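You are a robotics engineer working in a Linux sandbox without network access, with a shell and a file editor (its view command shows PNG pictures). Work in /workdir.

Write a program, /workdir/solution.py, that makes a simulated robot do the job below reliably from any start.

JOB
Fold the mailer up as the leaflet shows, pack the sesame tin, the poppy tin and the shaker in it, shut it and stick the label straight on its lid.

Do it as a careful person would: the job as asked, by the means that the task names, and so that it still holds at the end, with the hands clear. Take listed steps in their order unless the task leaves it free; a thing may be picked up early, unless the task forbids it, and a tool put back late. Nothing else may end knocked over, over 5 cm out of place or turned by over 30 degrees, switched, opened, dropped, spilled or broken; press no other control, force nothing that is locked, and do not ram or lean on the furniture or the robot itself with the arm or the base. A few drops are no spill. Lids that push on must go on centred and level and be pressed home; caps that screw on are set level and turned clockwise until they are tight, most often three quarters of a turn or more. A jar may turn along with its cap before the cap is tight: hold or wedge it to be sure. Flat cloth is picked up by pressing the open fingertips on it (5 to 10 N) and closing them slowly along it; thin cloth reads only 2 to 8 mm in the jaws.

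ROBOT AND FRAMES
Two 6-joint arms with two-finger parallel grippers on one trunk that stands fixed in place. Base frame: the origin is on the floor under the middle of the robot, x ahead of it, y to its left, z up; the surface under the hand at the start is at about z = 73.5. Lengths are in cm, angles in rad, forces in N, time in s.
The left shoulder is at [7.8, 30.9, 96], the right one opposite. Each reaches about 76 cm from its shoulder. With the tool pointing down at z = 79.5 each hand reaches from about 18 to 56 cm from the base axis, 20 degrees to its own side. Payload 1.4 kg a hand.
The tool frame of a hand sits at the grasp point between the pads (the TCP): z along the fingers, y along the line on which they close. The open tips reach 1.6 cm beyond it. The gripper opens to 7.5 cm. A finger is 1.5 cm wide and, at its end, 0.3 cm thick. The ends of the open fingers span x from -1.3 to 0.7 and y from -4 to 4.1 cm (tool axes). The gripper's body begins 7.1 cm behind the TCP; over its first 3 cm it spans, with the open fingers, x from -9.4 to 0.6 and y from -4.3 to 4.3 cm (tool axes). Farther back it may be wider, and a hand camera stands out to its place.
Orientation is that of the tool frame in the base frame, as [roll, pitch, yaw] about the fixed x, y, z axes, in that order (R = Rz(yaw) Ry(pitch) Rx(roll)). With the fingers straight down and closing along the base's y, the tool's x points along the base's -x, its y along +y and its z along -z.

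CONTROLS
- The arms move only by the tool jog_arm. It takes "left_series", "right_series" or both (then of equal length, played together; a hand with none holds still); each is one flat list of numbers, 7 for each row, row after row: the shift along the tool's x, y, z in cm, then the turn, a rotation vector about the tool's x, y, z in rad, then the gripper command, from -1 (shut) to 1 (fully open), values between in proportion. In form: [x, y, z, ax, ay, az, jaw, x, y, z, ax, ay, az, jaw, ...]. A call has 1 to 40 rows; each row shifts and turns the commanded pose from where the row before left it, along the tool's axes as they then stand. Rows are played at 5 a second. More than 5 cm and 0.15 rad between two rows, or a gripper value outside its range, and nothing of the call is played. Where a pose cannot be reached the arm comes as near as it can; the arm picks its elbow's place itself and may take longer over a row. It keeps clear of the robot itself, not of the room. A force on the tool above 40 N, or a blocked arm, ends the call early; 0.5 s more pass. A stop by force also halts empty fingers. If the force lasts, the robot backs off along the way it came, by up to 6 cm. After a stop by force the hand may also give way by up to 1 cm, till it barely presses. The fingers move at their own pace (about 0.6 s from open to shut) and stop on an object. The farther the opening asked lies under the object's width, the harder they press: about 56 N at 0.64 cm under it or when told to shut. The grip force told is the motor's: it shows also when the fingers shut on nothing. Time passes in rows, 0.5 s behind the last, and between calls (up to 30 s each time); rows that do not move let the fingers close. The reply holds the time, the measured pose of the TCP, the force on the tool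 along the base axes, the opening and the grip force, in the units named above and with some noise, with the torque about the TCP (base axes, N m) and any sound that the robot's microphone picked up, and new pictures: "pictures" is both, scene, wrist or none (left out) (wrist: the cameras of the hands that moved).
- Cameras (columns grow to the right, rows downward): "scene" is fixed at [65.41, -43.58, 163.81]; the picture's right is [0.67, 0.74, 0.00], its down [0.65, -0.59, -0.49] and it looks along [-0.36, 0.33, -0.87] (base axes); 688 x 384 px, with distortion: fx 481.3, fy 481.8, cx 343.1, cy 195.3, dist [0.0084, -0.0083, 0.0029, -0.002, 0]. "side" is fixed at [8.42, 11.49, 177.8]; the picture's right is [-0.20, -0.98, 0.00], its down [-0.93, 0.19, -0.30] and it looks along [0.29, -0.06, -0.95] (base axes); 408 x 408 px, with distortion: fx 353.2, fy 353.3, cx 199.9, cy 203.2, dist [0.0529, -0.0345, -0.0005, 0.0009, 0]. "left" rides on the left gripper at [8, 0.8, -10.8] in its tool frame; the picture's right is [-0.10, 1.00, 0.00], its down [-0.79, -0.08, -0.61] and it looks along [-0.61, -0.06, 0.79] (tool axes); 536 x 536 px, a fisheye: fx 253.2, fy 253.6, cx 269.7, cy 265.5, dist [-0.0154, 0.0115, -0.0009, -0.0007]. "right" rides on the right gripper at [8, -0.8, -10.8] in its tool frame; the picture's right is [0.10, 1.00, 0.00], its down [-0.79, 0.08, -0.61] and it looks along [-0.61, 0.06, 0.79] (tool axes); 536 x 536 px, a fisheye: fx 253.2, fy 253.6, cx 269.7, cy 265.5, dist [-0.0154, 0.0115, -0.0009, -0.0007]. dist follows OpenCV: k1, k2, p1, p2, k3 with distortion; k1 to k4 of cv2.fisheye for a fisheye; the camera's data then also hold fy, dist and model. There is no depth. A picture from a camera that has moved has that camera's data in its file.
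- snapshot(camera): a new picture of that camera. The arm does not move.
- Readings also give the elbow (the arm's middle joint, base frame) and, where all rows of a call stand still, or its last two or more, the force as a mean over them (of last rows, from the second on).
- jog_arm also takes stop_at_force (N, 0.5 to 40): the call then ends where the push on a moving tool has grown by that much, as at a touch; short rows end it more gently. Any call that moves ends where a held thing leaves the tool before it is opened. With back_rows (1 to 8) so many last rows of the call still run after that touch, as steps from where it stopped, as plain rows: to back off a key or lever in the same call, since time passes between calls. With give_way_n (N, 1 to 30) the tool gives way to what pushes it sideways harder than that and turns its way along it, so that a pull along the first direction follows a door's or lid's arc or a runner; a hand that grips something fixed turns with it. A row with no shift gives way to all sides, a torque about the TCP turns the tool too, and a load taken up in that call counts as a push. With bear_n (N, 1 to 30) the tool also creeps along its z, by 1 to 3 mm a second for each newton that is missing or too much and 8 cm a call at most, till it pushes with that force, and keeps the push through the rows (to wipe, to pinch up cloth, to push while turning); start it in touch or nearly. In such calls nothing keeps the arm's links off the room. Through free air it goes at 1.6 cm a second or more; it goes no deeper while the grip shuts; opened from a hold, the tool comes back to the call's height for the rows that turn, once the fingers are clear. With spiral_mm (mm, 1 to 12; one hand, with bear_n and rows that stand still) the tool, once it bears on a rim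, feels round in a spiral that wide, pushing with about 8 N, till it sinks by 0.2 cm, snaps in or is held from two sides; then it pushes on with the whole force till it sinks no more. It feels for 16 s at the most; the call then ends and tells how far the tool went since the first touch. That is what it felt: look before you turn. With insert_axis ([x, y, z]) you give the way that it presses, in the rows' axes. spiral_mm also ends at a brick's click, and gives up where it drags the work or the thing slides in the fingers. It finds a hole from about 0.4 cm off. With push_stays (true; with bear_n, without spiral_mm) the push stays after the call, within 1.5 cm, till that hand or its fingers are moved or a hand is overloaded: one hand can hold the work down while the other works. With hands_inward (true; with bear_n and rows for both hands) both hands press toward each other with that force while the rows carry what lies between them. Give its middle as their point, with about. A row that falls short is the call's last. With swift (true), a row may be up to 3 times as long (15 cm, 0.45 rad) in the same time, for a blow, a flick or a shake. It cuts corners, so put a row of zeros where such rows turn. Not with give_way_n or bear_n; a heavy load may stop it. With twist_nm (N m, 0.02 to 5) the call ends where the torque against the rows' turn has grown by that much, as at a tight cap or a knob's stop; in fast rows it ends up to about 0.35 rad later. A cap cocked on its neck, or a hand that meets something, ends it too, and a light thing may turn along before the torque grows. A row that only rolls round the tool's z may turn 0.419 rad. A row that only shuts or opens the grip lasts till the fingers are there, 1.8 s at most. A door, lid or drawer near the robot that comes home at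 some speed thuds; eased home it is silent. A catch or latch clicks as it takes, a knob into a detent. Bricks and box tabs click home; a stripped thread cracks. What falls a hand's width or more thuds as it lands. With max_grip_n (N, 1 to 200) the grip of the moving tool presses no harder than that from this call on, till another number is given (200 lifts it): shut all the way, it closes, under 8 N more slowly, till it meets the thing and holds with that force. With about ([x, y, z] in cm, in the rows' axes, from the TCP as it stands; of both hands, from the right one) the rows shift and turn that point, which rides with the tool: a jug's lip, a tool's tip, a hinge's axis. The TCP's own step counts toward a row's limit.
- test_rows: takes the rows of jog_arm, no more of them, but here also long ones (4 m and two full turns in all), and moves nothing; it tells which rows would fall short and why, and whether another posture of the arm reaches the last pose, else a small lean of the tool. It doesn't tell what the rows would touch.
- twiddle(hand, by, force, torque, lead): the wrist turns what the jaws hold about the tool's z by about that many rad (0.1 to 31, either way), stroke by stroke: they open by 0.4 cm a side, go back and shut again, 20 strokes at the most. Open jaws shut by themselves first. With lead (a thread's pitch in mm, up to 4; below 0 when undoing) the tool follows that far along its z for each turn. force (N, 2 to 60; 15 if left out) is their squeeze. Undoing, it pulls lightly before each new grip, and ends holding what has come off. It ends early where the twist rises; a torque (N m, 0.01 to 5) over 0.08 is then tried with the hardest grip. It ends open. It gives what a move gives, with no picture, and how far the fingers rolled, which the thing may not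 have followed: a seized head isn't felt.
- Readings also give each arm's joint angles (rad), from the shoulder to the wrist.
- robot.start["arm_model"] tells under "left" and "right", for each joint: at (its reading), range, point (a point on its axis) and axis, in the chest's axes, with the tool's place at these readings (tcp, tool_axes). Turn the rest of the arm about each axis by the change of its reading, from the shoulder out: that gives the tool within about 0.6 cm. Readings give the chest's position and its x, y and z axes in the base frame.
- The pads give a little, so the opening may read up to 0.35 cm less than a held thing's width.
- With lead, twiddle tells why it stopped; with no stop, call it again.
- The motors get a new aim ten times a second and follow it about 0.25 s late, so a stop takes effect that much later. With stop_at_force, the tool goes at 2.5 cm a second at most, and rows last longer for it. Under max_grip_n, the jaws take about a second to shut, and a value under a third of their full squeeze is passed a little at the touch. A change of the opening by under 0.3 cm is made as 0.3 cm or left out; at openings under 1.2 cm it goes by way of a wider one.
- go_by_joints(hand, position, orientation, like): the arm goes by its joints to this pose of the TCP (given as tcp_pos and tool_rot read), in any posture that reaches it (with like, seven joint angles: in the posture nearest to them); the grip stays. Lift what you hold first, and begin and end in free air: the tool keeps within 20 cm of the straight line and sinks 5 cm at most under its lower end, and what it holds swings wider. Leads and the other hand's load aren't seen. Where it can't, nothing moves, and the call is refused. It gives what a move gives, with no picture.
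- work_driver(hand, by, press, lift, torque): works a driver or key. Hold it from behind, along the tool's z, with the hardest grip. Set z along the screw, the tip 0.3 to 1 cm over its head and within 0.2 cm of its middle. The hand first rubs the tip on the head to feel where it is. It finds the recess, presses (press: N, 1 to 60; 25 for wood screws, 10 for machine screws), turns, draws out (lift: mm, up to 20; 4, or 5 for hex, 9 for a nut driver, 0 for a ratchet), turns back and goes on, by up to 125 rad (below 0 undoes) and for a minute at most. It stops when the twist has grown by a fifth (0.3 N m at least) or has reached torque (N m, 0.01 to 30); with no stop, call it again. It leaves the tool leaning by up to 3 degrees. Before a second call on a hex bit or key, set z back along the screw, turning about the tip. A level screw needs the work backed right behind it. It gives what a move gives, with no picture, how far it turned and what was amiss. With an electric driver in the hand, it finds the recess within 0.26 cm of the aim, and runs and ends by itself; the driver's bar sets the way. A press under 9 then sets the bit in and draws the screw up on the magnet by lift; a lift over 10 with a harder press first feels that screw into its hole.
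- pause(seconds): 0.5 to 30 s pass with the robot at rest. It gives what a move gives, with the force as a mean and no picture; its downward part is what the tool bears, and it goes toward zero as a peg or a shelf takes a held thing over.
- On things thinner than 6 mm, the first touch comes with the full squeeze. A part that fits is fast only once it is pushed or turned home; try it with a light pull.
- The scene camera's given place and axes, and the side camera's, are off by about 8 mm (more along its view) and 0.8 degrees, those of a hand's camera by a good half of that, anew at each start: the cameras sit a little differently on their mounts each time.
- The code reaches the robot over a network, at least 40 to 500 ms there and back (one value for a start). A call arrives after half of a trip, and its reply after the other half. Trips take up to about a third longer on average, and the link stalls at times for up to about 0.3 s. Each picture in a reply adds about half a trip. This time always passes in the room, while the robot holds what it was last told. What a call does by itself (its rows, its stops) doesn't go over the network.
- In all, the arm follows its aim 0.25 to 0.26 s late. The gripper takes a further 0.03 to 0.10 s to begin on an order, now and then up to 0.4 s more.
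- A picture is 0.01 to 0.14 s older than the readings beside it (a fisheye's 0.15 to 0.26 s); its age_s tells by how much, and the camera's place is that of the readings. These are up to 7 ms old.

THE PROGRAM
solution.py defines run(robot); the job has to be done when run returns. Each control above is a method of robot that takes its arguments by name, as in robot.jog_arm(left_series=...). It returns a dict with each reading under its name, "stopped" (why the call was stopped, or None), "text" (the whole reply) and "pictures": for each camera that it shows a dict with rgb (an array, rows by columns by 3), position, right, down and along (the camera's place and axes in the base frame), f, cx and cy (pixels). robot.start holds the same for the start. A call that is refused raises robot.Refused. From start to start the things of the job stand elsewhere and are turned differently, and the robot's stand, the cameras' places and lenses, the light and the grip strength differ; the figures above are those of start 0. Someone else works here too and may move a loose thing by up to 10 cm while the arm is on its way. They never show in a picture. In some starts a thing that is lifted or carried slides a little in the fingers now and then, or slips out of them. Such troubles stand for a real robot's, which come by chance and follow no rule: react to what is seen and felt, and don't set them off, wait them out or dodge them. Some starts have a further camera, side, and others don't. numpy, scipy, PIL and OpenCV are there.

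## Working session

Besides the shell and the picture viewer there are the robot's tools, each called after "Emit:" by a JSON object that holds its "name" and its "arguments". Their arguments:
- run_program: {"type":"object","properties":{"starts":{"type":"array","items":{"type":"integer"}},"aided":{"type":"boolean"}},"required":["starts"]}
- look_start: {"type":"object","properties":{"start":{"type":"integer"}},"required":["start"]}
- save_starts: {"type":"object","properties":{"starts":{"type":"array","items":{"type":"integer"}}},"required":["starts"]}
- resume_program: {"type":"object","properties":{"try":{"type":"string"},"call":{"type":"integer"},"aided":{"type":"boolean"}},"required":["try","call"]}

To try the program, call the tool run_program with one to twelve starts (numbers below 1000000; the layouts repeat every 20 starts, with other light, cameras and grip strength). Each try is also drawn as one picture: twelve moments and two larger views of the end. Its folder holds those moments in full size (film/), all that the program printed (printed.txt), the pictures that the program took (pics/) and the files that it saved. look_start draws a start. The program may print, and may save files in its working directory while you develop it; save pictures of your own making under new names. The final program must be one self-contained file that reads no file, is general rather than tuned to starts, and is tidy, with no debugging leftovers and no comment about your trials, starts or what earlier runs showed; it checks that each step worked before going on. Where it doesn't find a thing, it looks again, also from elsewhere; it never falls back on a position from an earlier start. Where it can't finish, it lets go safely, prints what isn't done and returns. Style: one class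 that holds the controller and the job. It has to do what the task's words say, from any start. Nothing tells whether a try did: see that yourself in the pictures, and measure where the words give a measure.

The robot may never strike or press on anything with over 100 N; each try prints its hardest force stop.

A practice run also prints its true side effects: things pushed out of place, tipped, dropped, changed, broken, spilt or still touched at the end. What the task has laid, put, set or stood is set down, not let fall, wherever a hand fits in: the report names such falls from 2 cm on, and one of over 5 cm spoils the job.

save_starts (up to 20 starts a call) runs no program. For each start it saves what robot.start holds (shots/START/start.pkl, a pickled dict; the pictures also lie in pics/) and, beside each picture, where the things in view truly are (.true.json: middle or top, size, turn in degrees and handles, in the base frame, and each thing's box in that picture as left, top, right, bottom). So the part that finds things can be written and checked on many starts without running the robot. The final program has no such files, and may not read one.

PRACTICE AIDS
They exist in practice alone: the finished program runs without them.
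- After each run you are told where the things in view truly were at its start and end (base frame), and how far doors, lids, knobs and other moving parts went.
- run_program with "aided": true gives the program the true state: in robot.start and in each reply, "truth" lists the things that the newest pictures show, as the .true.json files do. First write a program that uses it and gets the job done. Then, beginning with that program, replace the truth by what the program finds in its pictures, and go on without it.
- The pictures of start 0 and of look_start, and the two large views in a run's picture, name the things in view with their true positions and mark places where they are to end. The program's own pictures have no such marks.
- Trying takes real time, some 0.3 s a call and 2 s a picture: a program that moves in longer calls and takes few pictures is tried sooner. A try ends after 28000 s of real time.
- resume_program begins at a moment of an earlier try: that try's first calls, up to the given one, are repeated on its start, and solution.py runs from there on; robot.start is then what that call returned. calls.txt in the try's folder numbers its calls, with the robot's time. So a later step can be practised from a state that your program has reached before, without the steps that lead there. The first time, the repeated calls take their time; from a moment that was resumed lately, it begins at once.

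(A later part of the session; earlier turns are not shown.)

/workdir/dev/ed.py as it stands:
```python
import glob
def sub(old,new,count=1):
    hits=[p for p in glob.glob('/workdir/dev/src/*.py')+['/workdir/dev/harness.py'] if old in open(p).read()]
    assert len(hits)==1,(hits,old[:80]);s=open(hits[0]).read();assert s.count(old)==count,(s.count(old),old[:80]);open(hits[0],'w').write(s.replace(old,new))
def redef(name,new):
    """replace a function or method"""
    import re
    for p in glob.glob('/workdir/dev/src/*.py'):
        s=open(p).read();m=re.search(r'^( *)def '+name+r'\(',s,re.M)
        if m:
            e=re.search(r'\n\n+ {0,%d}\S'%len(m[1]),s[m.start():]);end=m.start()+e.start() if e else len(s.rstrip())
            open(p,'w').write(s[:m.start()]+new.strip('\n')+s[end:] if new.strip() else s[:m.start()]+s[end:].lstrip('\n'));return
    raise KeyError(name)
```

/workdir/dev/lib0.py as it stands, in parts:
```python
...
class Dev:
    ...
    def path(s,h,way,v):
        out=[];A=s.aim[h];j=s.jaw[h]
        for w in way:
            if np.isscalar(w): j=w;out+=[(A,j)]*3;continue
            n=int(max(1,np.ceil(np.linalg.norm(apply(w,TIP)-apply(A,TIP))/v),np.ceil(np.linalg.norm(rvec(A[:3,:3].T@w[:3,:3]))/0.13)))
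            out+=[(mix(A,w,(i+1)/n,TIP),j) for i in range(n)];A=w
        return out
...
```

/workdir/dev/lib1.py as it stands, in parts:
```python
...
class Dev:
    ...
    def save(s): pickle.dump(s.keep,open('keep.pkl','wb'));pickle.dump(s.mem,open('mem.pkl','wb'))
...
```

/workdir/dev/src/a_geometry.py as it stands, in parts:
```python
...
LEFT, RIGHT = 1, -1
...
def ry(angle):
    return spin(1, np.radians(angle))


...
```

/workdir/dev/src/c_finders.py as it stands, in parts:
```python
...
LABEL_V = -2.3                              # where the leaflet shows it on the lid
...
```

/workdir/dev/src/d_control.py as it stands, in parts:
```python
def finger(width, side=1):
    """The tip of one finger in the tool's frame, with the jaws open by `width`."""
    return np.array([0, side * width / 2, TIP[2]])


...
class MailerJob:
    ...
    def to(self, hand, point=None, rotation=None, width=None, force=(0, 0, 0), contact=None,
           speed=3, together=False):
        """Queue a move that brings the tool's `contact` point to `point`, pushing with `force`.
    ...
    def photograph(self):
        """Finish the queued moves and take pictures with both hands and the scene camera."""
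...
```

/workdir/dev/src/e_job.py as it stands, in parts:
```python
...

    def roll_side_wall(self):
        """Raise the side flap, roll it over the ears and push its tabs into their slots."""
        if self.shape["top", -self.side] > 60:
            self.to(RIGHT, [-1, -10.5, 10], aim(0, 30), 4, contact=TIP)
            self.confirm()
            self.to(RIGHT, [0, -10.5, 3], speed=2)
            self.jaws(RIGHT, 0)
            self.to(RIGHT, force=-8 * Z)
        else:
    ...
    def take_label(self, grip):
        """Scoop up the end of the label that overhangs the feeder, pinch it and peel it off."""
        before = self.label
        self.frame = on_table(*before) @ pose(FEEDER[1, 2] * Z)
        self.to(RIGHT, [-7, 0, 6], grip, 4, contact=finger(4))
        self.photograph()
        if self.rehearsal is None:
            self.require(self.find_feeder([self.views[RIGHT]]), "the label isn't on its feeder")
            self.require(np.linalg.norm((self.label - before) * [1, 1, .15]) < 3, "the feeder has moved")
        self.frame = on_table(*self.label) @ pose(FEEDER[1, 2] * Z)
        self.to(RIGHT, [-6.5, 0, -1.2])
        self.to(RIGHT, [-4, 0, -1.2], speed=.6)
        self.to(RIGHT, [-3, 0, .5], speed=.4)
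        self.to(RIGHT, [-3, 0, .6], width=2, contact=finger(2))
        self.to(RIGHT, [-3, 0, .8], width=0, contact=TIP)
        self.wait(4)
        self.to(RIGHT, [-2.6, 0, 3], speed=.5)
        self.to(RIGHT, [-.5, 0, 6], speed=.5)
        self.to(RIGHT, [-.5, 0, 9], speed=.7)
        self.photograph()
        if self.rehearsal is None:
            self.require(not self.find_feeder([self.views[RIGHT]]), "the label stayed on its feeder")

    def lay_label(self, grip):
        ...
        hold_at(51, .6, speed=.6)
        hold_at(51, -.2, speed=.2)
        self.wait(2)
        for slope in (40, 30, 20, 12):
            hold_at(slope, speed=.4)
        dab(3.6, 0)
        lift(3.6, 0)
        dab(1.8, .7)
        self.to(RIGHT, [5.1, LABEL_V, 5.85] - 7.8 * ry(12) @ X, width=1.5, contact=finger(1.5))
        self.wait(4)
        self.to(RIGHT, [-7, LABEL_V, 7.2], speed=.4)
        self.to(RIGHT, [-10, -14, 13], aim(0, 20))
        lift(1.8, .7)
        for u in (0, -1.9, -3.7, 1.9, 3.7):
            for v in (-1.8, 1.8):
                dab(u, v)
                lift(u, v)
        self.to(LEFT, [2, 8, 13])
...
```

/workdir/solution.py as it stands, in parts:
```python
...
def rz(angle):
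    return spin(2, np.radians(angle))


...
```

```bash
cd /workdir/dev; N=22 W=190 ./sh.py 063:28 9 | sed 's/ [ps][a-z]*=([^)]*)//g'; G='roll_side|FAIL' W=150 ./sh.py 063:20,22,24,25,27,29,31,32,33 9-10 | sed 's/ [ps][a-z]*=([^)]*)//g; s/roll_side_wall//; s/!! heard: //; s/M=([^)]*)//'
```

```text
#### 063_start28
== 9 roll the left side wall call 100 t 510 1020 | P[38.2 3.1 -10]
101 confirm | S432 .94 [0 .1 -.1]
102 confirm re[.1 .3 .5]w0.2 BW=80 | S329 .78 [.1 .1 0]
103 roll_side_wall le[.2 -.3 .6]w4.8 LBE=94 LFE=101 LIW=20 LOW=90 LWT=70 M=(37.9,3.1,-9,0)
104 roll_side_wall le[.6 -.2 .3]w0.8 LBE=90 LFE=90 LIW=113 LWT=67 M=(37.8,2.9,-8,0)
105 roll_side_wall le[.1 -.5 -.1]w0.9 LIW=116 LWT=64
106 roll_side_wall lw0.8 LIW=118 LWT=62 M=(37.9,3,-8,1) RBE=93
107 roll_side_wall le[-.7 -.5 -.3]w0.9 M=(37.8,3,-8,0)
108 roll_side_wall lw0.8 LWT=60 M=(37.9,2.9,-9,0)
109 roll_side_wall le[-.8 -.6 -.4]w0.9 LWT=62 M=(37.9,2.9,-8,0)
110 roll_side_wall le[-.5 -.3 -.4]w0.8 M=(38,2.9,-9,0)
111 roll_side_wall le[-1.1 -.6 -.7]w0.9
FAIL roll the left side wall the tabs didn't click
112 let_go !! right hand SHORT: row 14 (row 14: the arm would meet the robot's body; short by 1.5 cm and .0 rad) re[-.6 8.4 -.7]w2.2 LIW=70 LOW=52 LWT=33 M=(37.2,4.9,-9,0) RBE=71
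113 regain_command !! stopped in row 2 (left hand): the force on the tool changed by as much as was asked; the commanded pose now li [-.1, -.8, .1]
114 act LBE=84 | S451 .94 [.2 0 -.4] BW=57~0/80? FW=79~1/90? LOW=48~1/52 LWT=41~9/33 LIW=63~8/70 | P[37.4 4.9 -9.4]
115 confirm BW=48 | S376 .84 [.1 0 -.2]
116 confirm re[.5 .3 1.6]w0.2 BW=44 M=(36.2,5.3,-9,11) RBE=92 RFE=99 | S69 .16 [2.3 -.5 7.6]
117 roll_side_wall le[2.7 -.8 3.7]w3.4 LBE=116 LFE=144 LIW=67 LOW=92 LWT=42 M=(37.6,4.6,-13,0) RBE=90
118 roll_side_wall le[3 -1.5 4.2]w2.8 LBE=111 LFE=140 LIW=111 LWT=-1
119 roll_side_wall le[3.4 -1.8 3.9]w3.1 LFE=133 LIW=116 LWT=-5
120 roll_side_wall le[3.7 -1.9 3.7]w3.5 LFE=131 LIW=120 LWT=-7
#### 063_start20
95  LIW=7 LOW=89 LWT=83 
96  le[.5 -.2 .6]w0.8 LFE=90 LIW=110 LWT=70 
97  click, click lw0.9 LIW=97 LWT=83
98  le[0 -.4 .5]w3.0
106  re[.6 .1 .1]w4.8 RIW=6 ROW=90 RWT=91
107  re[.7 .2 .5]w0.8  RFE=90 RIW=110 RWT=70
108  click, click rw0.9 RIW=98 RWT=83
109 
#### 063_start22
84  LIW=7 LOW=90 LWT=83 
85  le[.9 -.3 .7]w0.9 LFE=90 LIW=110 LWT=70 
86  click, click lw0.9 LIW=97 LWT=84
87 
92  re[.1 .2 .6]w4.8 RIW=7 ROW=90 RWT=74
93  !! stopped in row 9 (right hand): the held thing left the tool; the commanded pose is now the measured one [.7, -.6, .1] re[.9 1.2 1
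94  lw0.9 re[.4 .2 .7]w0.8  RFE=90 RIW=112 RWT=68
95  click, click re[-.1 0 -.5]w0.9 RIW=96 RWT=84
96 
#### 063_start24
94  LBE=91 LIW=9 LOW=89 LWT=92
95  le[.5 -.1 .3]w0.8 LFE=90 LIW=111 LWT=69 
96  click, click lw0.9 LIW=98 LWT=82
97 
105  RFE=99 RIW=7 ROW=88 RWT=87
106  re[.6 .2 .7]w0.8  RFE=90 RIW=111 ROW=90 RWT=69
107  click, click re[-.1 .2 -.5]w0.9 RIW=96 RWT=84
108 
#### 063_start25
86  LIW=6 LOW=90 LWT=84
87  le[.6 0 .6]w0.8 LFE=90 LIW=111 LWT=69
88  click, click lw0.9 LIW=98 LWT=82
89 
97  RIW=9 ROW=89 RWT=90
98  re[.5 .2 .5]w0.8  RFE=90 RIW=111 RWT=69
99  click, click rw0.9 RIW=96 RWT=84
100 
#### 063_start27
86  LBE=91 LIW=7 LOW=89 LWT=85
87  le[.6 0 .3]w0.8 LFE=90 LIW=110 LWT=70 
88  click, click le[.1 .2 -.5]w0.9 LIW=98 LWT=83
89  LIW=96 RFE=103
94  re[.1 .2 .6]w4.8 RIW=6 ROW=90 RWT=80
95  re[.6 .2 .8]w0.9  RFE=90 RIW=106 RWT=74
96  click, click rw0.9 RIW=97 RWT=84
97 
#### 063_start29
83  LIW=8 LOW=90 LWT=81 
84  lw0.8 LFE=90 LIW=110 LWT=70 
85  click, click lw0.9 LIW=98 LWT=82 
86 
94  re[.6 .1 .7]w4.8 RIW=6 ROW=90 RWT=76
95  re[1.1 .2 1.1]w0.8 RFE=90 RIW=111 RWT=69
96  click, click rw0.9 RIW=96 RWT=84
97 
#### 063_start31
99  LBE=91 LIW=6 LOW=89 LWT=80
100  le[.7 -.2 .7]w0.9 LFE=90 LIW=110 LWT=70
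101  click, click le[-.2 -.1 -.5]w0.9 LIW=97 LWT=83
102 
110  RIW=7 ROW=89 RWT=90
111  re[.6 .3 .5]w0.8  RFE=90 RIW=108 RWT=73
112  click, click re[0 .5 -.4]w0.9 RIW=96 RWT=84
113 
#### 063_start32
107  le[.1 0 .5]w4.9 LBE=91 LIW=9 LOW=89 LWT=80
108  le[.5 -.1 .5]w0.8 LFE=90 LIW=111 LWT=69 
109  click, click lw0.9 LIW=99 LWT=81
110 
115  re[.2 .3 .7]w4.8 RIW=7 ROW=90 RWT=75
116  re[.5 .2 .9]w0.8  RFE=90 RIW=111 RWT=69
117  click, click rw0.9 RIW=96 RWT=84
118 
#### 063_start33
87  LFE=95 LIW=10 LOW=88 LWT=87
88  le[.5 -.1 .1]w0.8 LFE=90 LIW=107 LOW=90 LWT=73 
89  click, click lw0.9 LIW=98 LWT=83
90 
95   RIW=7 ROW=90 RWT=88
96  re[.6 .1 .5]w0.9 RFE=90 RIW=110 RWT=70
97  click, click rw0.9 RIW=97 RWT=84
98 
```

```bash
cd /workdir/dev; for s in 20 22 23 24 25 27 28 29 31 32 33; do V=1 W=400 ./sh.py 063:$s 9 | sed 's/ [ps][a-z]*=([^)]*)//g' | grep -B1 -m1 roll_side_wall | head -1 | sed 's/ l\[[^r]*r\[/ r[/; s/SEE.*err//' ; done; python3 tab.py 063 9 'confirm' 1 BW,RBE,LBE,M; grep -h CAL ../runs/063_start2[38]/log.txt; V=1 W=300 ./sh.py 063:28 c99-102 | sed 's/ [ps][a-z]*=([^)]*)//g'
```

```text
94 confirm r[3.6 -10.4 2.8]e[.3 .1 .4]w0.2 BW=90 M=(37.7,3,-6,0) |  [.1 0 .8]
83 confirm r[3.3 -10.3 2.7]e[0 .1 .3]w0.2 BW=89 FW=88 M=(41.8,8.2,-1,0) RBE=89 |  [.2 0 -.2]
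78 confirm r[4.4 -9.7 3.9]e[1 .8 1.5]w0.2 BW=91 M=(42.4,1.4,6,0) RBE=97 |  [.1 .2 -.6]
93 confirm r[3.2 -10.5 2.8]e[-.1 0 .4]w0.2 BW=89 |  [.1 0 -.1]
85 confirm r[3.6 -10.4 2.8]e[.3 0 .4]w0.2 BW=89 M=(38.4,4.3,0,0) |  [.1 .1 -.6]
85 confirm r[3.3 -10 2.7]e[-.1 .4 .2]w0.2 BW=88 M=(41.5,8.1,2,1) |  [.3 -.2 -.2]
102 confirm r[3.4 -10.2 2.9]e[.1 .3 .5]w0.2 BW=80 |  [.1 .1 0]
82 confirm r[3.6 -10.5 2.7]e[.2 -.1 .3]w0.2 BW=90 |  [0 0 .2]
98 confirm r[3.4 -10.2 3]e[.1 .3 .5]w0.2 BW=86 M=(42.4,9.6,4,0) RBE=94 |  [.1 .1 .1]
106 confirm r[3 -10.3 2.7]e[-.3 .2 .3]w0.2 BW=84 |  [-.1 .1 .7]
86 confirm r[3.3 -10.9 2.8]e[0 -.4 .4]w0.2 BW=88 M=(40.2,9.8,0,0) |  [.1 0 0]
20 [.1 0 0] 93: 40 91 89 (37.6,2.8,-5,0)
22 [.2 0 -.3] 79: 40 91 90 (36.8,3.5,-5,0)
23 [.1 .2 -.2] 77: 42 91 89 (41.6,1.9,-1,0)
24 [.1 -.1 -.4] 92: 41 91 83 (39,6.7,1,0)
25 [.1 .1 .3] 84: 40 91 91 (38.4,4.3,-1,0)
27 [.3 -.1 .5] 81: 41 91 89 (35.2,5.6,-1,0)
28 [.1 0 0] 101: 41 91 91 (38.1,3.2,-10,0)
29 [.2 -.1 .5] 81: 41 91 89 (38,4.3,-9,0)
31 [.1 0 -.3] 94: 41 91 89 (38.2,12.5,1,0)
32 [.2 -.1 .4] 102: 39 91 89 (36,4.6,-12,0)
33 [.1 0 .6] 85: 42 91 91 (40.2,10.1,-1,0)
  CAL [-0.  -0.3  0.5 -3.4 -1.8 -1.3  0.   0.   0.1  0.4  0.6  0.4 -0.2  0.3  0.2  0.1  0.3  0.   0.6  0.1  0.4] [ 0.5 -0.4  1.3  2.   0.9  1.6  0.   0.   0.4  0.5  0.6  0.4  0.6 -0.6 -0.6 -0.2  0.1  0.   0.5 -0.1  0.6]
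  CAL [-0.5 -0.4  1.  -0.7 -2.7  0.8  0.   0.   0.2  0.4  0.6  0.4 -0.7 -0.5  0.8  0.3  0.   0.1  0.6  0.1  0.5] [ 0.1 -0.5  0.7 -1.   0.5  0.6  0.   0.   0.2  0.4  0.6  0.4 -0.3  0.3  0.1 -0.2  0.1 -0.1  0.5 -0.1  0.6]
#### 063_start28
99 act r[-5.7 -4.9 9.8]e[0 .1 .2]w3.0 ROW=22
100 act l[-6.5 19.2 14.1]e[-.1 .1 .1] r[.4 -20.4 13.9]e[-.1 -.2 -.1] | SEE 487 .97 [38.2 3.1 -10] err [.1 0 0] ROW=22~0/22
== 9 roll the left side wall call 100 t 510 1020 | PLACE [38.2 3.1 -10] .0 [9 2.4 9 3.2 9 9 9 9 9 9]
101 confirm l[-6.7 19.4 14.1]e[-.1 0 .1] r[4.2 -10.6 10.3]e[0 -.1 -.1]w4.0 | SEE 432 .94 [38.1 3.2 -10.1] err [0 .1 -.1]
102 confirm l[-6.7 19.4 14.1]e[-.1 0 .1] r[3.4 -10.2 2.9]e[.1 .3 .5]w0.2 BW=80 | SEE 329 .78 [38.2 3.3 -10] err [.1 .1 0]
```

```bash
cd /workdir/dev; V=1 N=16 W=220 G='take_label|label=|SEE label|FAIL|let_go' ./sh.py 063:22,24,27 14 | sed 's/ [ps][a-z]*=([^)]*)//g; s/ l\[[^r]*r\[/ r[/'; grep -h FOUND ../runs/063_start2[247]/log.txt | cut -c1-260
```

```text
#### 063_start22
143 take_label r[-7.2 -.3 6.1]e[-.2 -.3 .1]w4.0 TF=88
(143) SEE label [39.5 -41.3 27.9] (39.8, -41.1, 81.0, 28.0, 0)
144 take_label r[-.6 -.2 9]e[-.1 -.2 0]w0.0
(144) SEE label [39.6 -41.2 28.2] (39.8, -41.1, 81.0, 28.0, 0)
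(144) FAIL stick the label on the label stayed on its feeder
145 let_go r[-3.1 -.5 11.9]e[.1 -.3 .2]w2.0
(146) SEE label None None (39.8, -41.1, 81.0, 28.0, 0)
147 take_label r[-7.1 -.3 6.2]e[-.1 -.3 .2]w4.0
(147) SEE label [39.5 -41.3 27.8] (39.8, -41.1, 81.0, 28.0, 0)
148 take_label r[-.5 -.1 9.3]e[0 -.1 .3]w0.0
(148) SEE label [39.6 -41.2 28] (39.8, -41.1, 81.0, 28.0, 0)
(148) FAIL stick the label on the label stayed on its feeder
149 let_go r[-3.1 -.5 12.3]e[0 -.3 .3]w2.0
(150) SEE label None None (39.8, -41.1, 81.0, 28.0, 0)
151 take_label r[-7.2 -.3 6.2]e[-.2 -.3 .2]w4.0
(151) SEE label [39.5 -41.3 27.8] (39.8, -41.1, 81.0, 28.0, 0)
#### 063_start24
152 take_label r[-7.1 -.1 6]e[-.1 -.1 0]w4.0 TF=88
(152) SEE label [34.8 -31.8 26.8] (34.9, -31.7, 81.0, 27.0, 0)
153 take_label r[-.6 -.1 9]e[-.1 -.1 0]w0.0
(153) SEE label [34.8 -31.8 27.1] (34.9, -31.7, 81.0, 27.0, 0)
(153) FAIL stick the label on the label stayed on its feeder
154 let_go r[-2.5 -.8 12.3]e[-.1 -.1 .1]w2.0
(155) SEE label None None (34.9, -31.7, 81.0, 27.0, 0)
156 take_label r[-7.1 -.2 6.1]e[-.1 -.2 .1]w4.0
(156) SEE label [34.8 -31.8 26.9] (34.9, -31.7, 81.0, 27.0, 0)
157 take_label r[-.5 -.1 9.1]e[0 -.1 .1]w0.0
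(157) SEE label [34.8 -31.8 27.2] (34.9, -31.7, 81.0, 27.0, 0)
(157) FAIL stick the label on the label stayed on its feeder
158 let_go r[-2.3 -.8 12.3]e[0 -.1 .1]w2.0
(159) SEE label None None (34.9, -31.7, 81.0, 27.0, 0)
160 take_label r[-7.1 0 6]e[-.1 0 0]w4.0
(160) SEE label [34.7 -31.7 27.1] (34.9, -31.7, 81.0, 27.0, 0)
#### 063_start27
150 take_label r[-7.3 0 6]e[-.3 0 0]w3.9 TF=88
(150) SEE label [47.6 -37.2 6.3] (47.5, -36.8, 81.0, 7.0, 0)
151 take_label r[-.4 0 9.2]e[.1 0 .2]w0.0 label=(49.5,-36.7,87.1,5,49)
152 confirm r[0 -2.3 15]e[-.2 0 .1]w0.0 label=(47.1,5.2,85.1,27,49)
153 act r[-2.3 -2.4 8.1]e[.2 -.1 .6]w0.0 label=(46.1,4.3,80.6,26,2)
154 act r[-10 -14.1 13.1]e[0 -.1 .1]w1.5 label=(45.8,4,79.6,27,2)
156 act r[-9.9 -14.1 13.1]e[.1 -.1 .1]w1.5 label=(45.8,4,79.4,26,2)
(158) SEE label [.1 46.4 3.9 25.6] [.2 46.9 4.5 27.7] (45.8, 4.0, 79.4, 26.0, 2)
  FOUND [ 41.1 -12.3  28.7] [65.6 15.8] [50.4 25.4] [59.6 31. ] [ 40.  -41.6  27.9] [73.1 -8. ] 0 True TRUE (41.0, -12.2, 29.0) (65.4, 16.0) (49.6, 25.2) (59.8, 31.4) (39.8, -41.1, 81.0, 28.0)
  FOUND [26.9  7.2 -0.1] [35.6 43.2] [33.4 35.4] [46.6 35. ] [ 34.9 -32.   26.7] [59.1 10. ] 8 True TRUE (26.8, 7.2, 0.0) (35.5, 43.1) (33.3, 35.1) (46.5, 34.9) (34.9, -31.7, 81.0, 27.0)
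  FOUND [ 28.2  -4.4 -23.4] [63.4 11.2] [34.8 29.6] [50.  25.2] [ 48.  -36.9   6.7] [ 61.2 -16. ] -4 True TRUE (28.1, -4.4, -24.0) (63.5, 10.9) (34.5, 29.2) (50.5, 25.4) (47.5, -36.8, 81.0, 7.0)
```

```bash
cd /workdir/dev; python3 vt.py 063:22 143R 144R 144s && cp v.png v2.png && python3 vt.py 063:27 150R 151R 151s && python3 -c "
from PIL import Image
a,b=Image.open('v2.png'),Image.open('v.png');print(a.size,b.size)
c=Image.new('RGB',(max(a.size[0],b.size[0]),a.size[1]+b.size[1]));c.paste(a,(0,0));c.paste(b,(0,a.size[1]));c.thumbnail((1300,1300));c.save('v.png')"; cat > t21.py <<'E'
import sys,pickle,glob
sys.path.insert(0,'/workdir')
from solution import *
np.set_printoptions(precision=2,suppress=True)
for s,c,yaw in ((22,143,28),(24,152,27),(27,150,7)):
    C=pickle.load(open(f'/workdir/runs/063_start{s}/calls.pkl','rb'))
    print(s,rz(-yaw)@C[c-1][-1][1][:3,:3])
E
python3 t21.py; sed -n '/def take_label/,/def lay_label/p' src_062/e_job.py | sed -n '10,22p'
```

```text
(1200, 400) (1200, 400)
22 [[ 0.05  0.69  0.72]
 [ 1.   -0.1   0.02]
 [ 0.09  0.72 -0.69]]
24 [[-0.04  0.86  0.51]
 [ 0.99 -0.05  0.16]
 [ 0.17  0.5  -0.85]]
27 [[-0.06 -0.72  0.69]
 [-1.    0.07 -0.01]
 [-0.04 -0.69 -0.72]]
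        self.frame = on_table(*self.label) @ pose(FEEDER[1, 2] * Z)
        self.to(RIGHT, [-6.5, 0, -1.2])
        self.to(RIGHT, [-4, 0, -1.2], speed=.6)
        self.to(RIGHT, [-3, 0, .5], speed=.4)
        self.to(RIGHT, [-3, 0, .6], width=2, contact=finger(2))
        self.to(RIGHT, [-3, 0, .8], width=0, contact=TIP)
        self.wait(4)
        self.to(RIGHT, [-2.6, 0, 3], speed=.5)
        self.to(RIGHT, [-.5, 0, 6], speed=.5)
        self.to(RIGHT, [-.5, 0, 9], speed=.7)
        self.photograph()
        if self.rehearsal is None:
            self.require(not self.find_feeder([self.views[RIGHT]]), "the label stayed on its feeder")
```

View /workdir/dev/v.png

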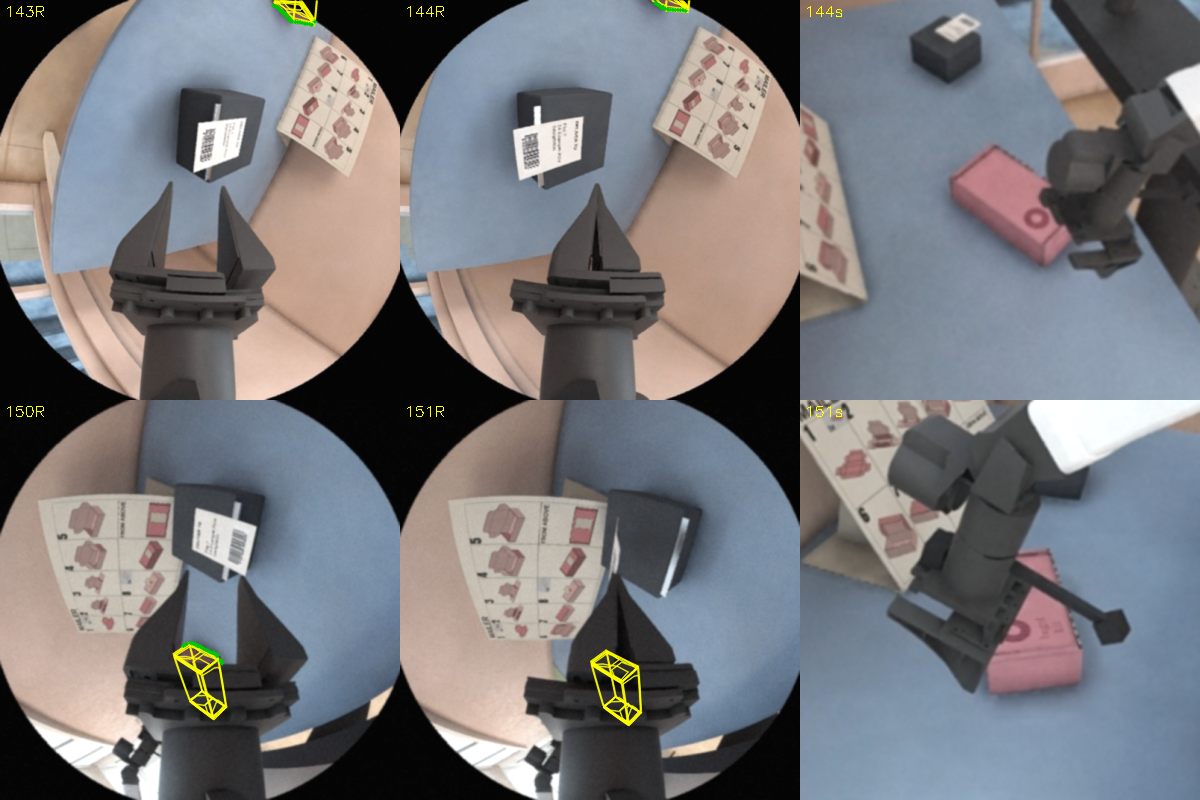

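```bash
cd /workdir/dev; cat > p.py <<'E'
from ed import *
sub("""        before = self.label
""","""        before, lower = self.label, -np.sign(grip[2, 1])
""")
sub("grip, 4, contact=finger(4))\n        self.photograph()","grip, 4, contact=finger(4, lower))\n        self.photograph()")
sub("width=2, contact=finger(2))","width=2, contact=finger(2, lower))")
sub("""        self.to(RIGHT, [5.1, LABEL_V, 5.85] - 7.8 * ry(12) @ X, width=1.5, contact=finger(1.5))""","""        self.to(RIGHT, [5.1, LABEL_V, 5.85] - 7.8 * ry(12) @ X, width=1.5,
                contact=finger(1.5, -np.sign(grip[2, 1])))""")
E
python3 p.py; N=13 W=200 ./sh.py 063:32,29,33,22 12 | sed 's/ [ps][a-z]*=([^)]*)//g' | grep -v '^==\|let_go'
```

```text
#### 063_start32
139 confirm | S314 .88 [.1 .3 0]
140 hold_front rw0.2 M=(41.2,8.2,3,0)
141 confirm rw0.2 | S275 .85 [-.1 .2 -.1]
142 sweep_wing L=8 LLW=20
143 sweep_wing
FAIL crease the lid a wing didn't fold
145 act | S488 .96 [0 .1 .2] L=5~3/8? TF=2~4/0? LLW=18~3/20 RLW=1~2/1 | P[41 8 0]
146 confirm | S333 .89 [-.1 .3 .5]
147 hold_front rw0.2 BW=91
148 act re[0 .2 .6] M=(41,8,1,0) | S450 .93 [.1 0 -.8] | P[41.1 8 .2]
149 confirm | S315 .88 [0 .2 -.6]
#### 063_start29
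118 confirm | S339 .92 [.1 -.1 -.4]
119 hold_front rw0.2 M=(41.4,8.2,2,0)
120 confirm rw0.2 | S286 .9 [0 -.2 .6]
121 sweep_wing le[.2 1.2 -.3]w0.6 LLW=172 M=(41.4,8.2,3,0)
122 sweep_wing le[.2 1.2 -.3]w0.6
123 confirm le[.1 1.1 -.9]w0.6 | S241 .83 [0 -.6 -1.8]
124 sweep_wing re[.5 -.2 0]w0.0 M=(40.4,8.5,-3,0) RLW=6
FAIL crease the lid a wing didn't fold
126 act | S412 .9 [0 .1 .3] L=1~3/1? TF=-9~4/0? LLW=106~3/103 RLW=4~3/6 | P[40.5 8.7 -4.7]
127 confirm | S350 .92 [0 -.1 -.2]
128 hold_front rw0.2 M=(40.9,8.6,-5,0)
#### 063_start33
119 confirm | S331 .89 [.1 .1 .2]
120 hold_front rw0.2 M=(40,9.9,1,0)
121 confirm rw0.2 | S297 .88 [0 0 .8]
122 sweep_wing le[.3 .9 -.4]w0.6 LLW=172
123 sweep_wing le[.3 .9 -.4]w0.6
124 confirm le[.1 .7 -.5]w0.6 re[-.1 -.5 -.1]w0.0 M=(39.8,9.7,1,0) | S286 .89 [.1 -.2 -1.1]
125 sweep_wing M=(39,10.1,-4,0) RLW=8
FAIL crease the lid a wing didn't fold
127 act | S559 .97 [.1 0 .5] L=3~1/1? TF=8~2/1? LLW=97~4/103 RLW=14~2/8 | P[41 6.5 0]
128 confirm L=2 | S449 .94 [0 0 .2]
129 hold_front rw0.2
#### 063_start22
120 confirm | S378 .9 [.1 .3 -.8]
121 hold_front re[-.1 0 -.5]w0.2 FW=90 M=(40.6,7.9,-1,0)
122 confirm re[-.1 -.1 -.5]w0.2 | S319 .92 [.2 .3 -.1]
123 sweep_wing le[-.2 .8 -.4]w0.4 LLW=172
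124 sweep_wing le[-.2 .8 -.4]w0.4
125 confirm le[-.2 .7 -.4]w0.4 M=(40.7,7.8,0,0) | S308 .81 [.2 0 -2.2]
126 sweep_wing re[.2 -.8 -.5]w0.7 M=(40.6,7.6,0,0) RLW=172
127 crease_flap rw0.2 BW=91 RLW=100
128 act lw0.4 TF=63
129 act lw0.4 L=50 M=(40.9,7,1,0)
130 act LLW=104
131 act | S493 .99 [.2 -.2 -.8] L=35~1/50? TF=62~1/63? LLW=105~4/104 RLW=97~6/100
```

```bash
cd /workdir/dev; N=32 W=200 V=1 G='pick_up|check_held|FAIL|let_go|shaker=|FOUND' ./sh.py 063:35 0-1 | sed 's/ r\[[^w]*w[0-9.]*//'
```

```text
#### 063_start35
(10) FOUND [35.3 6.1 -12.2] [48.8 30.8] [60.6 30.6] [64.8 38.6] [58.2 -25.4 8.7] [71 8] 0 True TRUE (35.4, 6.1, -12.0) (48.6, 30.6) (61.1, 30.6) (65.7, 39.2) (59.0, -25.9, 81.0, 7.0)
12 pick_up l[-.1 -.1 7]e[-.1 -.1 0] r[-31.9 -52.5 14]e[-.1 0 0] shaker=(69,33.2,75.2,0)
(12) FAIL set the shaker aside the shaker is gone
13 let_go l[-4.2 -.7 12.7]e[-.4 -.1 -.1] r[-32.4 -52.4 19.2]e[.1 .1 .3]
15 pick_up l[0 0 6.9]e[0 0 -.1] r[-26.7 -44.5 13.9]e[-.1 0 -.1]
16 check_held l[-.1 .1 5.8]e[-.1 .1 0]w5.3 poppyt=(61.1,30.9,77.9,7)
(16) FAIL set the shaker aside the shaker isn't in the hand
17 let_go l[-3.9 0 11.8]e[0 0 0] r[-27 -44.8 19.2]e[.1 .1 .2] poppyt=(60.4,30.8,74.7,0)
19 pick_up l[-.1 0 6.8]e[-.1 0 -.2] r[-30.3 -46.4 13.9]e[-.1 0 -.1]
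(19) FAIL set the shaker aside the shaker is gone
20 let_go l[-3.7 -1.6 12.6]e[-.1 -.1 -.2] r[-30.8 -46.1 19.2]e[.1 .2 .3]
22 pick_up l[-.1 0 6.9]e[-.1 0 -.1] r[-30.7 -46.3 13.9]e[-.1 0 -.1]
(22) FAIL set the shaker aside the shaker is gone
23 let_go l[-3.8 -1.6 12.7]e[-.2 -.2 -.1] r[-31.3 -46.2 19.2]e[.1 0 .3]
25 pick_up l[-.1 0 6.8]e[-.1 0 -.2] r[-30.3 -46.3 13.9]e[-.1 0 -.1]
26 check_held l[.1 0 5.9]e[.1 0 0]w2.9 poppyt=(60,30.8,74.7,0)
(26) FAIL set the shaker aside the shaker isn't in the hand
27 let_go l[-3.7 -1.7 11.6]e[-.2 -.2 -.1]w4.9 r[-31.3 -46.2 19.3]e[.1 .1 .3]
```

```bash
cd /workdir/dev; sed -n '/def sweep_wing/,/self.wait(20)/p' src_062/e_job.py | grep -n 'lead\|sweep_wing\|for angle\|force'; G='sweep_wing|FAIL' W=120 ./sh.py 062 12 | sed 's/ [ps][a-z]*=([^)]*)//g; s/sweep_wing//' | awk '/^####/{printf "\n%s",$2;next} /LW=|FAIL/{printf " |%s",$0}' | grep '|';  G='sweep_wing|FAIL' W=120 ./sh.py 063 12 | sed 's/ [ps][a-z]*=([^)]*)//g; s/sweep_wing//; s/FAIL crease the lid a wing didn.t fold/FAIL/' | awk '/^####/{printf "\n%s",$2;next} /LW=|FAIL|L=/{printf " |%s",$0}' | grep '|'; python3 vt.py 063:32 141L 145L 145R
```

```text
1:    def sweep_wing(self, grip, height):
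7:            lead = np.interp(angle, [0, 15, 60, 110], [0, 1.2, .8, 0])
8:            return np.array([DEPTH - lead, WING, height]) + rz(angle) @ [.6, 3.7, 0]
12:        for angle in (0, 15, 45, 75, 100, 120):
13:            go(behind_wing(angle), max(0, 6.7 - behind_wing(angle)[0]), force=-2.3 * rz(angle) @ X, speed=1.2)
27:        self.sweep_wing(grip, 11.3)
28:        self.to(LEFT, force=-10 * Z)
35:        self.sweep_wing(aim(-90, 60), 13.5)
062_start4 |110  le[0 .7 -.2]w0.5 LLW=172 |113  re[.1 -1 .1]w0.6 M=(41.4,11.9,4,0) RLW=172 shaker=(41.7,18
062_start9 |117  le[0 .7 0]w0.5 LLW=172 M=(39.8,7.3,-1,0) |120  re[.1 -.8 .1]w0.5 M=(39.8,7,-1,0) RLW=172 shaker=(40.3,12.7,
062_start15 |128  le[0 .8 0]w0.6 LLW=172 |131  re[1.1 -.9 0]w0.0 L=2 M=(39.1,5.2,-7,0) RLW=20 shaker=(40.3 |(131) FAIL crease the lid a wing didn't fold |140  le[0 .5 .2]w0.5 L=-1 LLW=172 M=(39.8,4.7,-3,0) shaker=(40.6 |143  re[.5 -.2 .4]w0.2 L=3 M=(39.6,4.5,-3,1) RLW=8 shaker=(40 |(143) FAIL crease the lid a wing didn't fold |149  le[-.1 .6 .3]w0.5 LLW=172 |152  re[1.3 -2.2 .4]w0.2 L=4 M=(40.1,4.1,-2,1) RLW=9 shaker |(152) FAIL crease the lid a wing didn't fold |158  le[-.1 .6 .2]w0.5 LLW=172 |161  re[.4 -.3 .6]w0.2 L=3 M=(40.1,3.5,-5,0) RLW=8 |(161) FAIL crease the lid a wing didn't fold |167  le[0 .6 .2]w0.5 LLW=172 M=(40.2,3.2,-7,0) shaker=(41.5,9.4 |170  re[.5 -.3 .4]w0.2 L=3 RLW=9 |(170) FAIL crease the lid a wing didn't fold
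062_start17 |109  le[.2 .9 0]w0.5 LLW=172 |112  re[-.2 -.8 -.2]w0.5 RLW=172
063_start20 |136  le[0 .9 .1]w0.4 LLW=172 RIW=96 |139  re[0 -.7 -.5]w0.5 M=(40.8,7.4,0,0) RLW=172 shaker=(41.4,13.
063_start22 |123  le[-.2 .8 -.4]w0.4 LLW=172 |126  re[.2 -.8 -.5]w0.7 M=(40.6,7.6,0,0) RLW=172 shaker=(40.9,13
063_start24 |132  le[-.1 .6 -.3]w0.5 LLW=172 |135  re[.2 -1.1 -.2]w0.4 M=(41.3,11.6,3,0) RLW=172 shaker=(41.7,1
063_start25 |124  le[0 1.1 0]w0.4 LLW=172 |127  re[-.1 -.9 -.4]w0.5 M=(41.4,7.4,3,0) RLW=172 shaker=(41.6,1
063_start27 |130  le[.3 .7 0]w0.5 LLW=172 |133  re[.3 -1.1 0]w0.4 M=(40.3,7.8,5,0) RLW=172 shaker=(40.5,13.
063_start29 |121  le[.2 1.2 -.3]w0.6 LLW=172 M=(41.4,8.2,3,0) |124  re[.5 -.2 0]w0.0 M=(40.4,8.5,-3,0) RLW=6 shaker=(41.3,14.6,75 |(124) FAIL |130  le[0 .7 -.1]w0.5 LLW=172 |133  re[.2 -.7 .1]w0.4 M=(40.9,8.3,-3,0) RLW=172
063_start31 |153  le[.3 .7 .1]w0.5 LLW=172 |156  re[.2 -1 -.2]w0.4 M=(42,5.7,3,0) RLW=172
063_start32 |142  L=8 LLW=20 |(143) FAIL |(153) FAIL |(160) FAIL |(170) FAIL |(180) FAIL
063_start33 |122  le[.3 .9 -.4]w0.6 LLW=172 |125  M=(39,10.1,-4,0) RLW=8 |(125) FAIL |134  lw0.6 L=0 LLW=172 |137  re[.1 -1.3 -.1]w0.4 M=(41.2,6.3,2,0) RLW=172 shaker=(41.6,1
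```

View /workdir/dev/v.png

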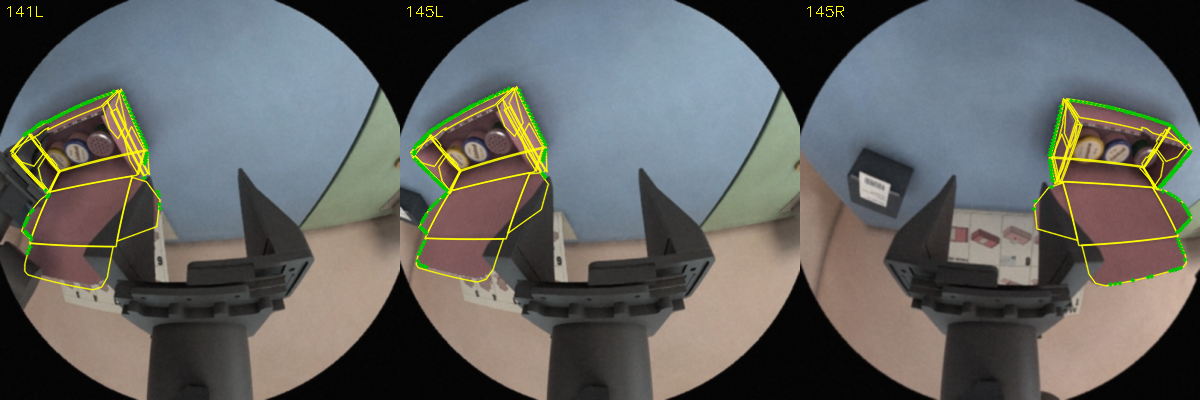

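```bash
cd /workdir/dev; sed -n '1,100p' src/c_finders.py; sed -n '/^def make_view/,/^def project/p' src/b_vision.py; python3 vt.py 063:35 12L 14L 15L
```

```text
# ---------------------------------------------------------------- the other things

# Diameter, height, place across the box (v) and a test for the colour that marks it.
GOODS = {
    "sesame tin": (5.4, 2.4, -5.7, lambda view: (view.magenta < -.2) & (view.warmth > .65)),
    "poppy tin": (5.4, 2.4, .4, lambda view: (view.warmth < -.22) & (view.light > .25)),
    "shaker": (4.4, 3.4, 6., lambda view: (view.magenta < -.45) & (view.warmth < .2)),
}
GRIP_HEIGHT, CARRY_HEIGHT = 2.45, 10.3
LABEL = np.array([4.5, 3.])                 # half length and half width
LABEL_V = -2.3                              # where the leaflet shows it on the lid
FEEDER = np.array([[-2.1, -6, -1], [9.7, 6, 7.5]])      # corners, from below the label's middle
LEAFLET_HALF, LEAFLET_LEAN = 21, 30
WORK_AREA, MAP_STEP = (10, 88, -58, 66), .5


def plane(area, height, step):
    """A grid of points over (x from, x to, y from, y to), at a height above the table."""
    x, y = np.arange(area[0], area[1], step), np.arange(area[2], area[3], step)
    return np.stack(np.broadcast_arrays(x[:, None], y[None], TABLE + height), -1)


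def around(place, reach):
    return place[0] - reach, place[0] + reach, place[1] - reach, place[1] + reach


def roundness(view, grid, diameter, step):
    """For each point of a level grid, how well (0 to 1) a circle around it shows."""
    along_x, along_y = np.gradient(np.log(pick(view.rgb, project(view, grid)) + 10), step, axis=(0, 1))
    edges = np.sum((along_x + 1j * along_y) ** 2, 2)
    edges /= abs(edges) + .1
    span = np.arange(-int(3.2 / step), int(3.2 / step) + 1) * step
    offset = span[:, None] + 1j * span[None]
    ring = np.exp(-((abs(offset) - diameter / 2 + .15) / .25) ** 2 + 2j * np.angle(offset))
    ring /= abs(ring).sum()
    return sum(cv2.filter2D(part(edges), -1, part(ring)) for part in (np.real, np.imag))


def find_container(view, name, area, floor=0, step=.2):
    """A standing tin or shaker, by its colour and its two rims, as (how well it shows, x, y)."""
    diameter, height, _, marked = GOODS[name]
    top = plane(area, floor + height, step)
    near = disc(int((diameter / 2 + 1) / step)) * step ** 2
    coloured = cv2.filter2D(pick(marked(view), project(view, top)), -1, near) > .6
    if not coloured.any():
        return 0, 0, 0
    score = coloured * (roundness(view, top, diameter, step)
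                        + .7 * roundness(view, top - height * Z, diameter, step))
    best = np.unravel_index(score.argmax(), score.shape)
    return score[best], *top[best][:2]


def find_label(view, area, height, step=.1):
    """The label lying level at a height, as (misfit in cm, x, y, heading), or None."""
    grid = plane(area, height, step)
    white = (view.light > 1) & (view.warmth > .14) & (abs(view.magenta) < .15)
    mask = (pick(white, project(view, grid)) > .5).astype("u1")
    mask = cv2.morphologyEx(mask, cv2.MORPH_CLOSE, disc(4))
    found = []
    for contour in cv2.findContours(mask, cv2.RETR_EXTERNAL, cv2.CHAIN_APPROX_NONE)[0]:
        if 38 < cv2.contourArea(contour) * step ** 2 < 75:
            rim = grid[contour[:, 0, 1], contour[:, 0, 0], :2]

            def misfit(guess):
                local = (rim - guess[:2]) @ rz(guess[2])[:2, :2]
                return (abs(local) - LABEL).max(1) - .3 * np.tanh(guess[3])

            for heading in (-60, 0, 60):
                fit = least_squares(misfit, [*rim.mean(0), heading, 0], loss="cauchy", f_scale=.15)
                found.append((np.percentile(abs(fit.fun), 75), *fit.x[:2], (fit.x[2] + 90) % 180 - 90))
    return min(found) if found and min(found)[0] < .2 else None


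def map_table(views):
    """A map of the work area that tells where bare table (or flat card) was seen."""
    grid = plane(WORK_AREA, 0, MAP_STEP)
    return sum(pick((abs(view.warmth - 1.4 * view.magenta) < .14) & (view.light > .5),
                    project(view, grid)) for view in views) > 1.5


def is_bare(table, points):
    """The map's values at a 2-D array of points."""
    return pick(table, (points[..., 1::-1] - WORK_AREA[2::-2]) / MAP_STEP)


def find_leaflet(table):
    """The frame at the middle of the leaflet's foot: where bare table ends over its width."""
    foot = np.linspace(-LEAFLET_HALF, LEAFLET_HALF, 43)[:, None] * Y
    beside = np.array([[u, v * (LEAFLET_HALF + 1), 0] for u in range(1, 8) for v in (-1, 1)])
    frames = np.array([on_table(x, y, yaw) for x in np.arange(50, 80, .7)
                       for y in range(-30, 31, 2) for yaw in range(-14, 15, 2)])

    def share(points):
        return is_bare(table, apply(frames[:, None], points)).mean(1)

    return frames[np.argmax(share(foot - .7 * X) - share(foot + .7 * X) + .5 * share(beside))]


def calibrate(shots, shape):
    """Fit both arms' errors and the blank's place to wrist pictures of the flat blank.
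def make_view(picture):
    """A picture with its camera and its colours, measured against the blue of the table."""
    axes = Rotation.from_matrix(np.c_[picture["right"], picture["down"], picture["along"]])
    view = SimpleNamespace(
        pose=pose(picture["position"], axes.as_matrix()), dist=np.array(picture["dist"]),
        focal=np.array([picture["f"], picture["fy"]]), fisheye=picture["model"] == "fisheye",
        centre=np.array([picture["cx"], picture["cy"]]),
        rgb=cv2.GaussianBlur(np.asarray(picture["rgb"], "f4"), (0, 0), .8) + 4)
    red, green, blue = np.moveaxis(np.log(view.rgb), 2, 0)
    magenta, warmth, value = red + blue - 2 * green, red - blue, view.rgb.max(2)
    table = (warmth < -.17) & (abs(magenta) < .12) & (value > 60)
    usual = [np.median(channel[table]) if table.sum() > 2000 else default
             for channel, default in ((magenta, 0), (warmth, -.28), (value, 150))]
    view.magenta, view.warmth, view.light = magenta - usual[0], warmth - usual[1], value / usual[2]
    off_blue = view.warmth - 1.4 * view.magenta
    grey = (off_blue > .15) & (view.magenta < .25) & ((off_blue < .42) | (view.light < .5))
    hidden = cv2.morphologyEx((grey | (view.light < .25)).astype("u1"), cv2.MORPH_OPEN, disc(2))
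    # 1 on card, -1 on what lies behind it, 0 where the robot may be in the way.
    view.card = np.clip((view.magenta - .19) / .12, -1, 1) * (1 - cv2.dilate(hidden, disc(1)))
    view.coarse = cv2.blur(view.card, (3, 3))[1::3, 1::3].copy()
    return view


def disc(radius):
    return cv2.getStructuringElement(cv2.MORPH_ELLIPSE, (2 * radius + 1,) * 2)


def project(view, points):
```

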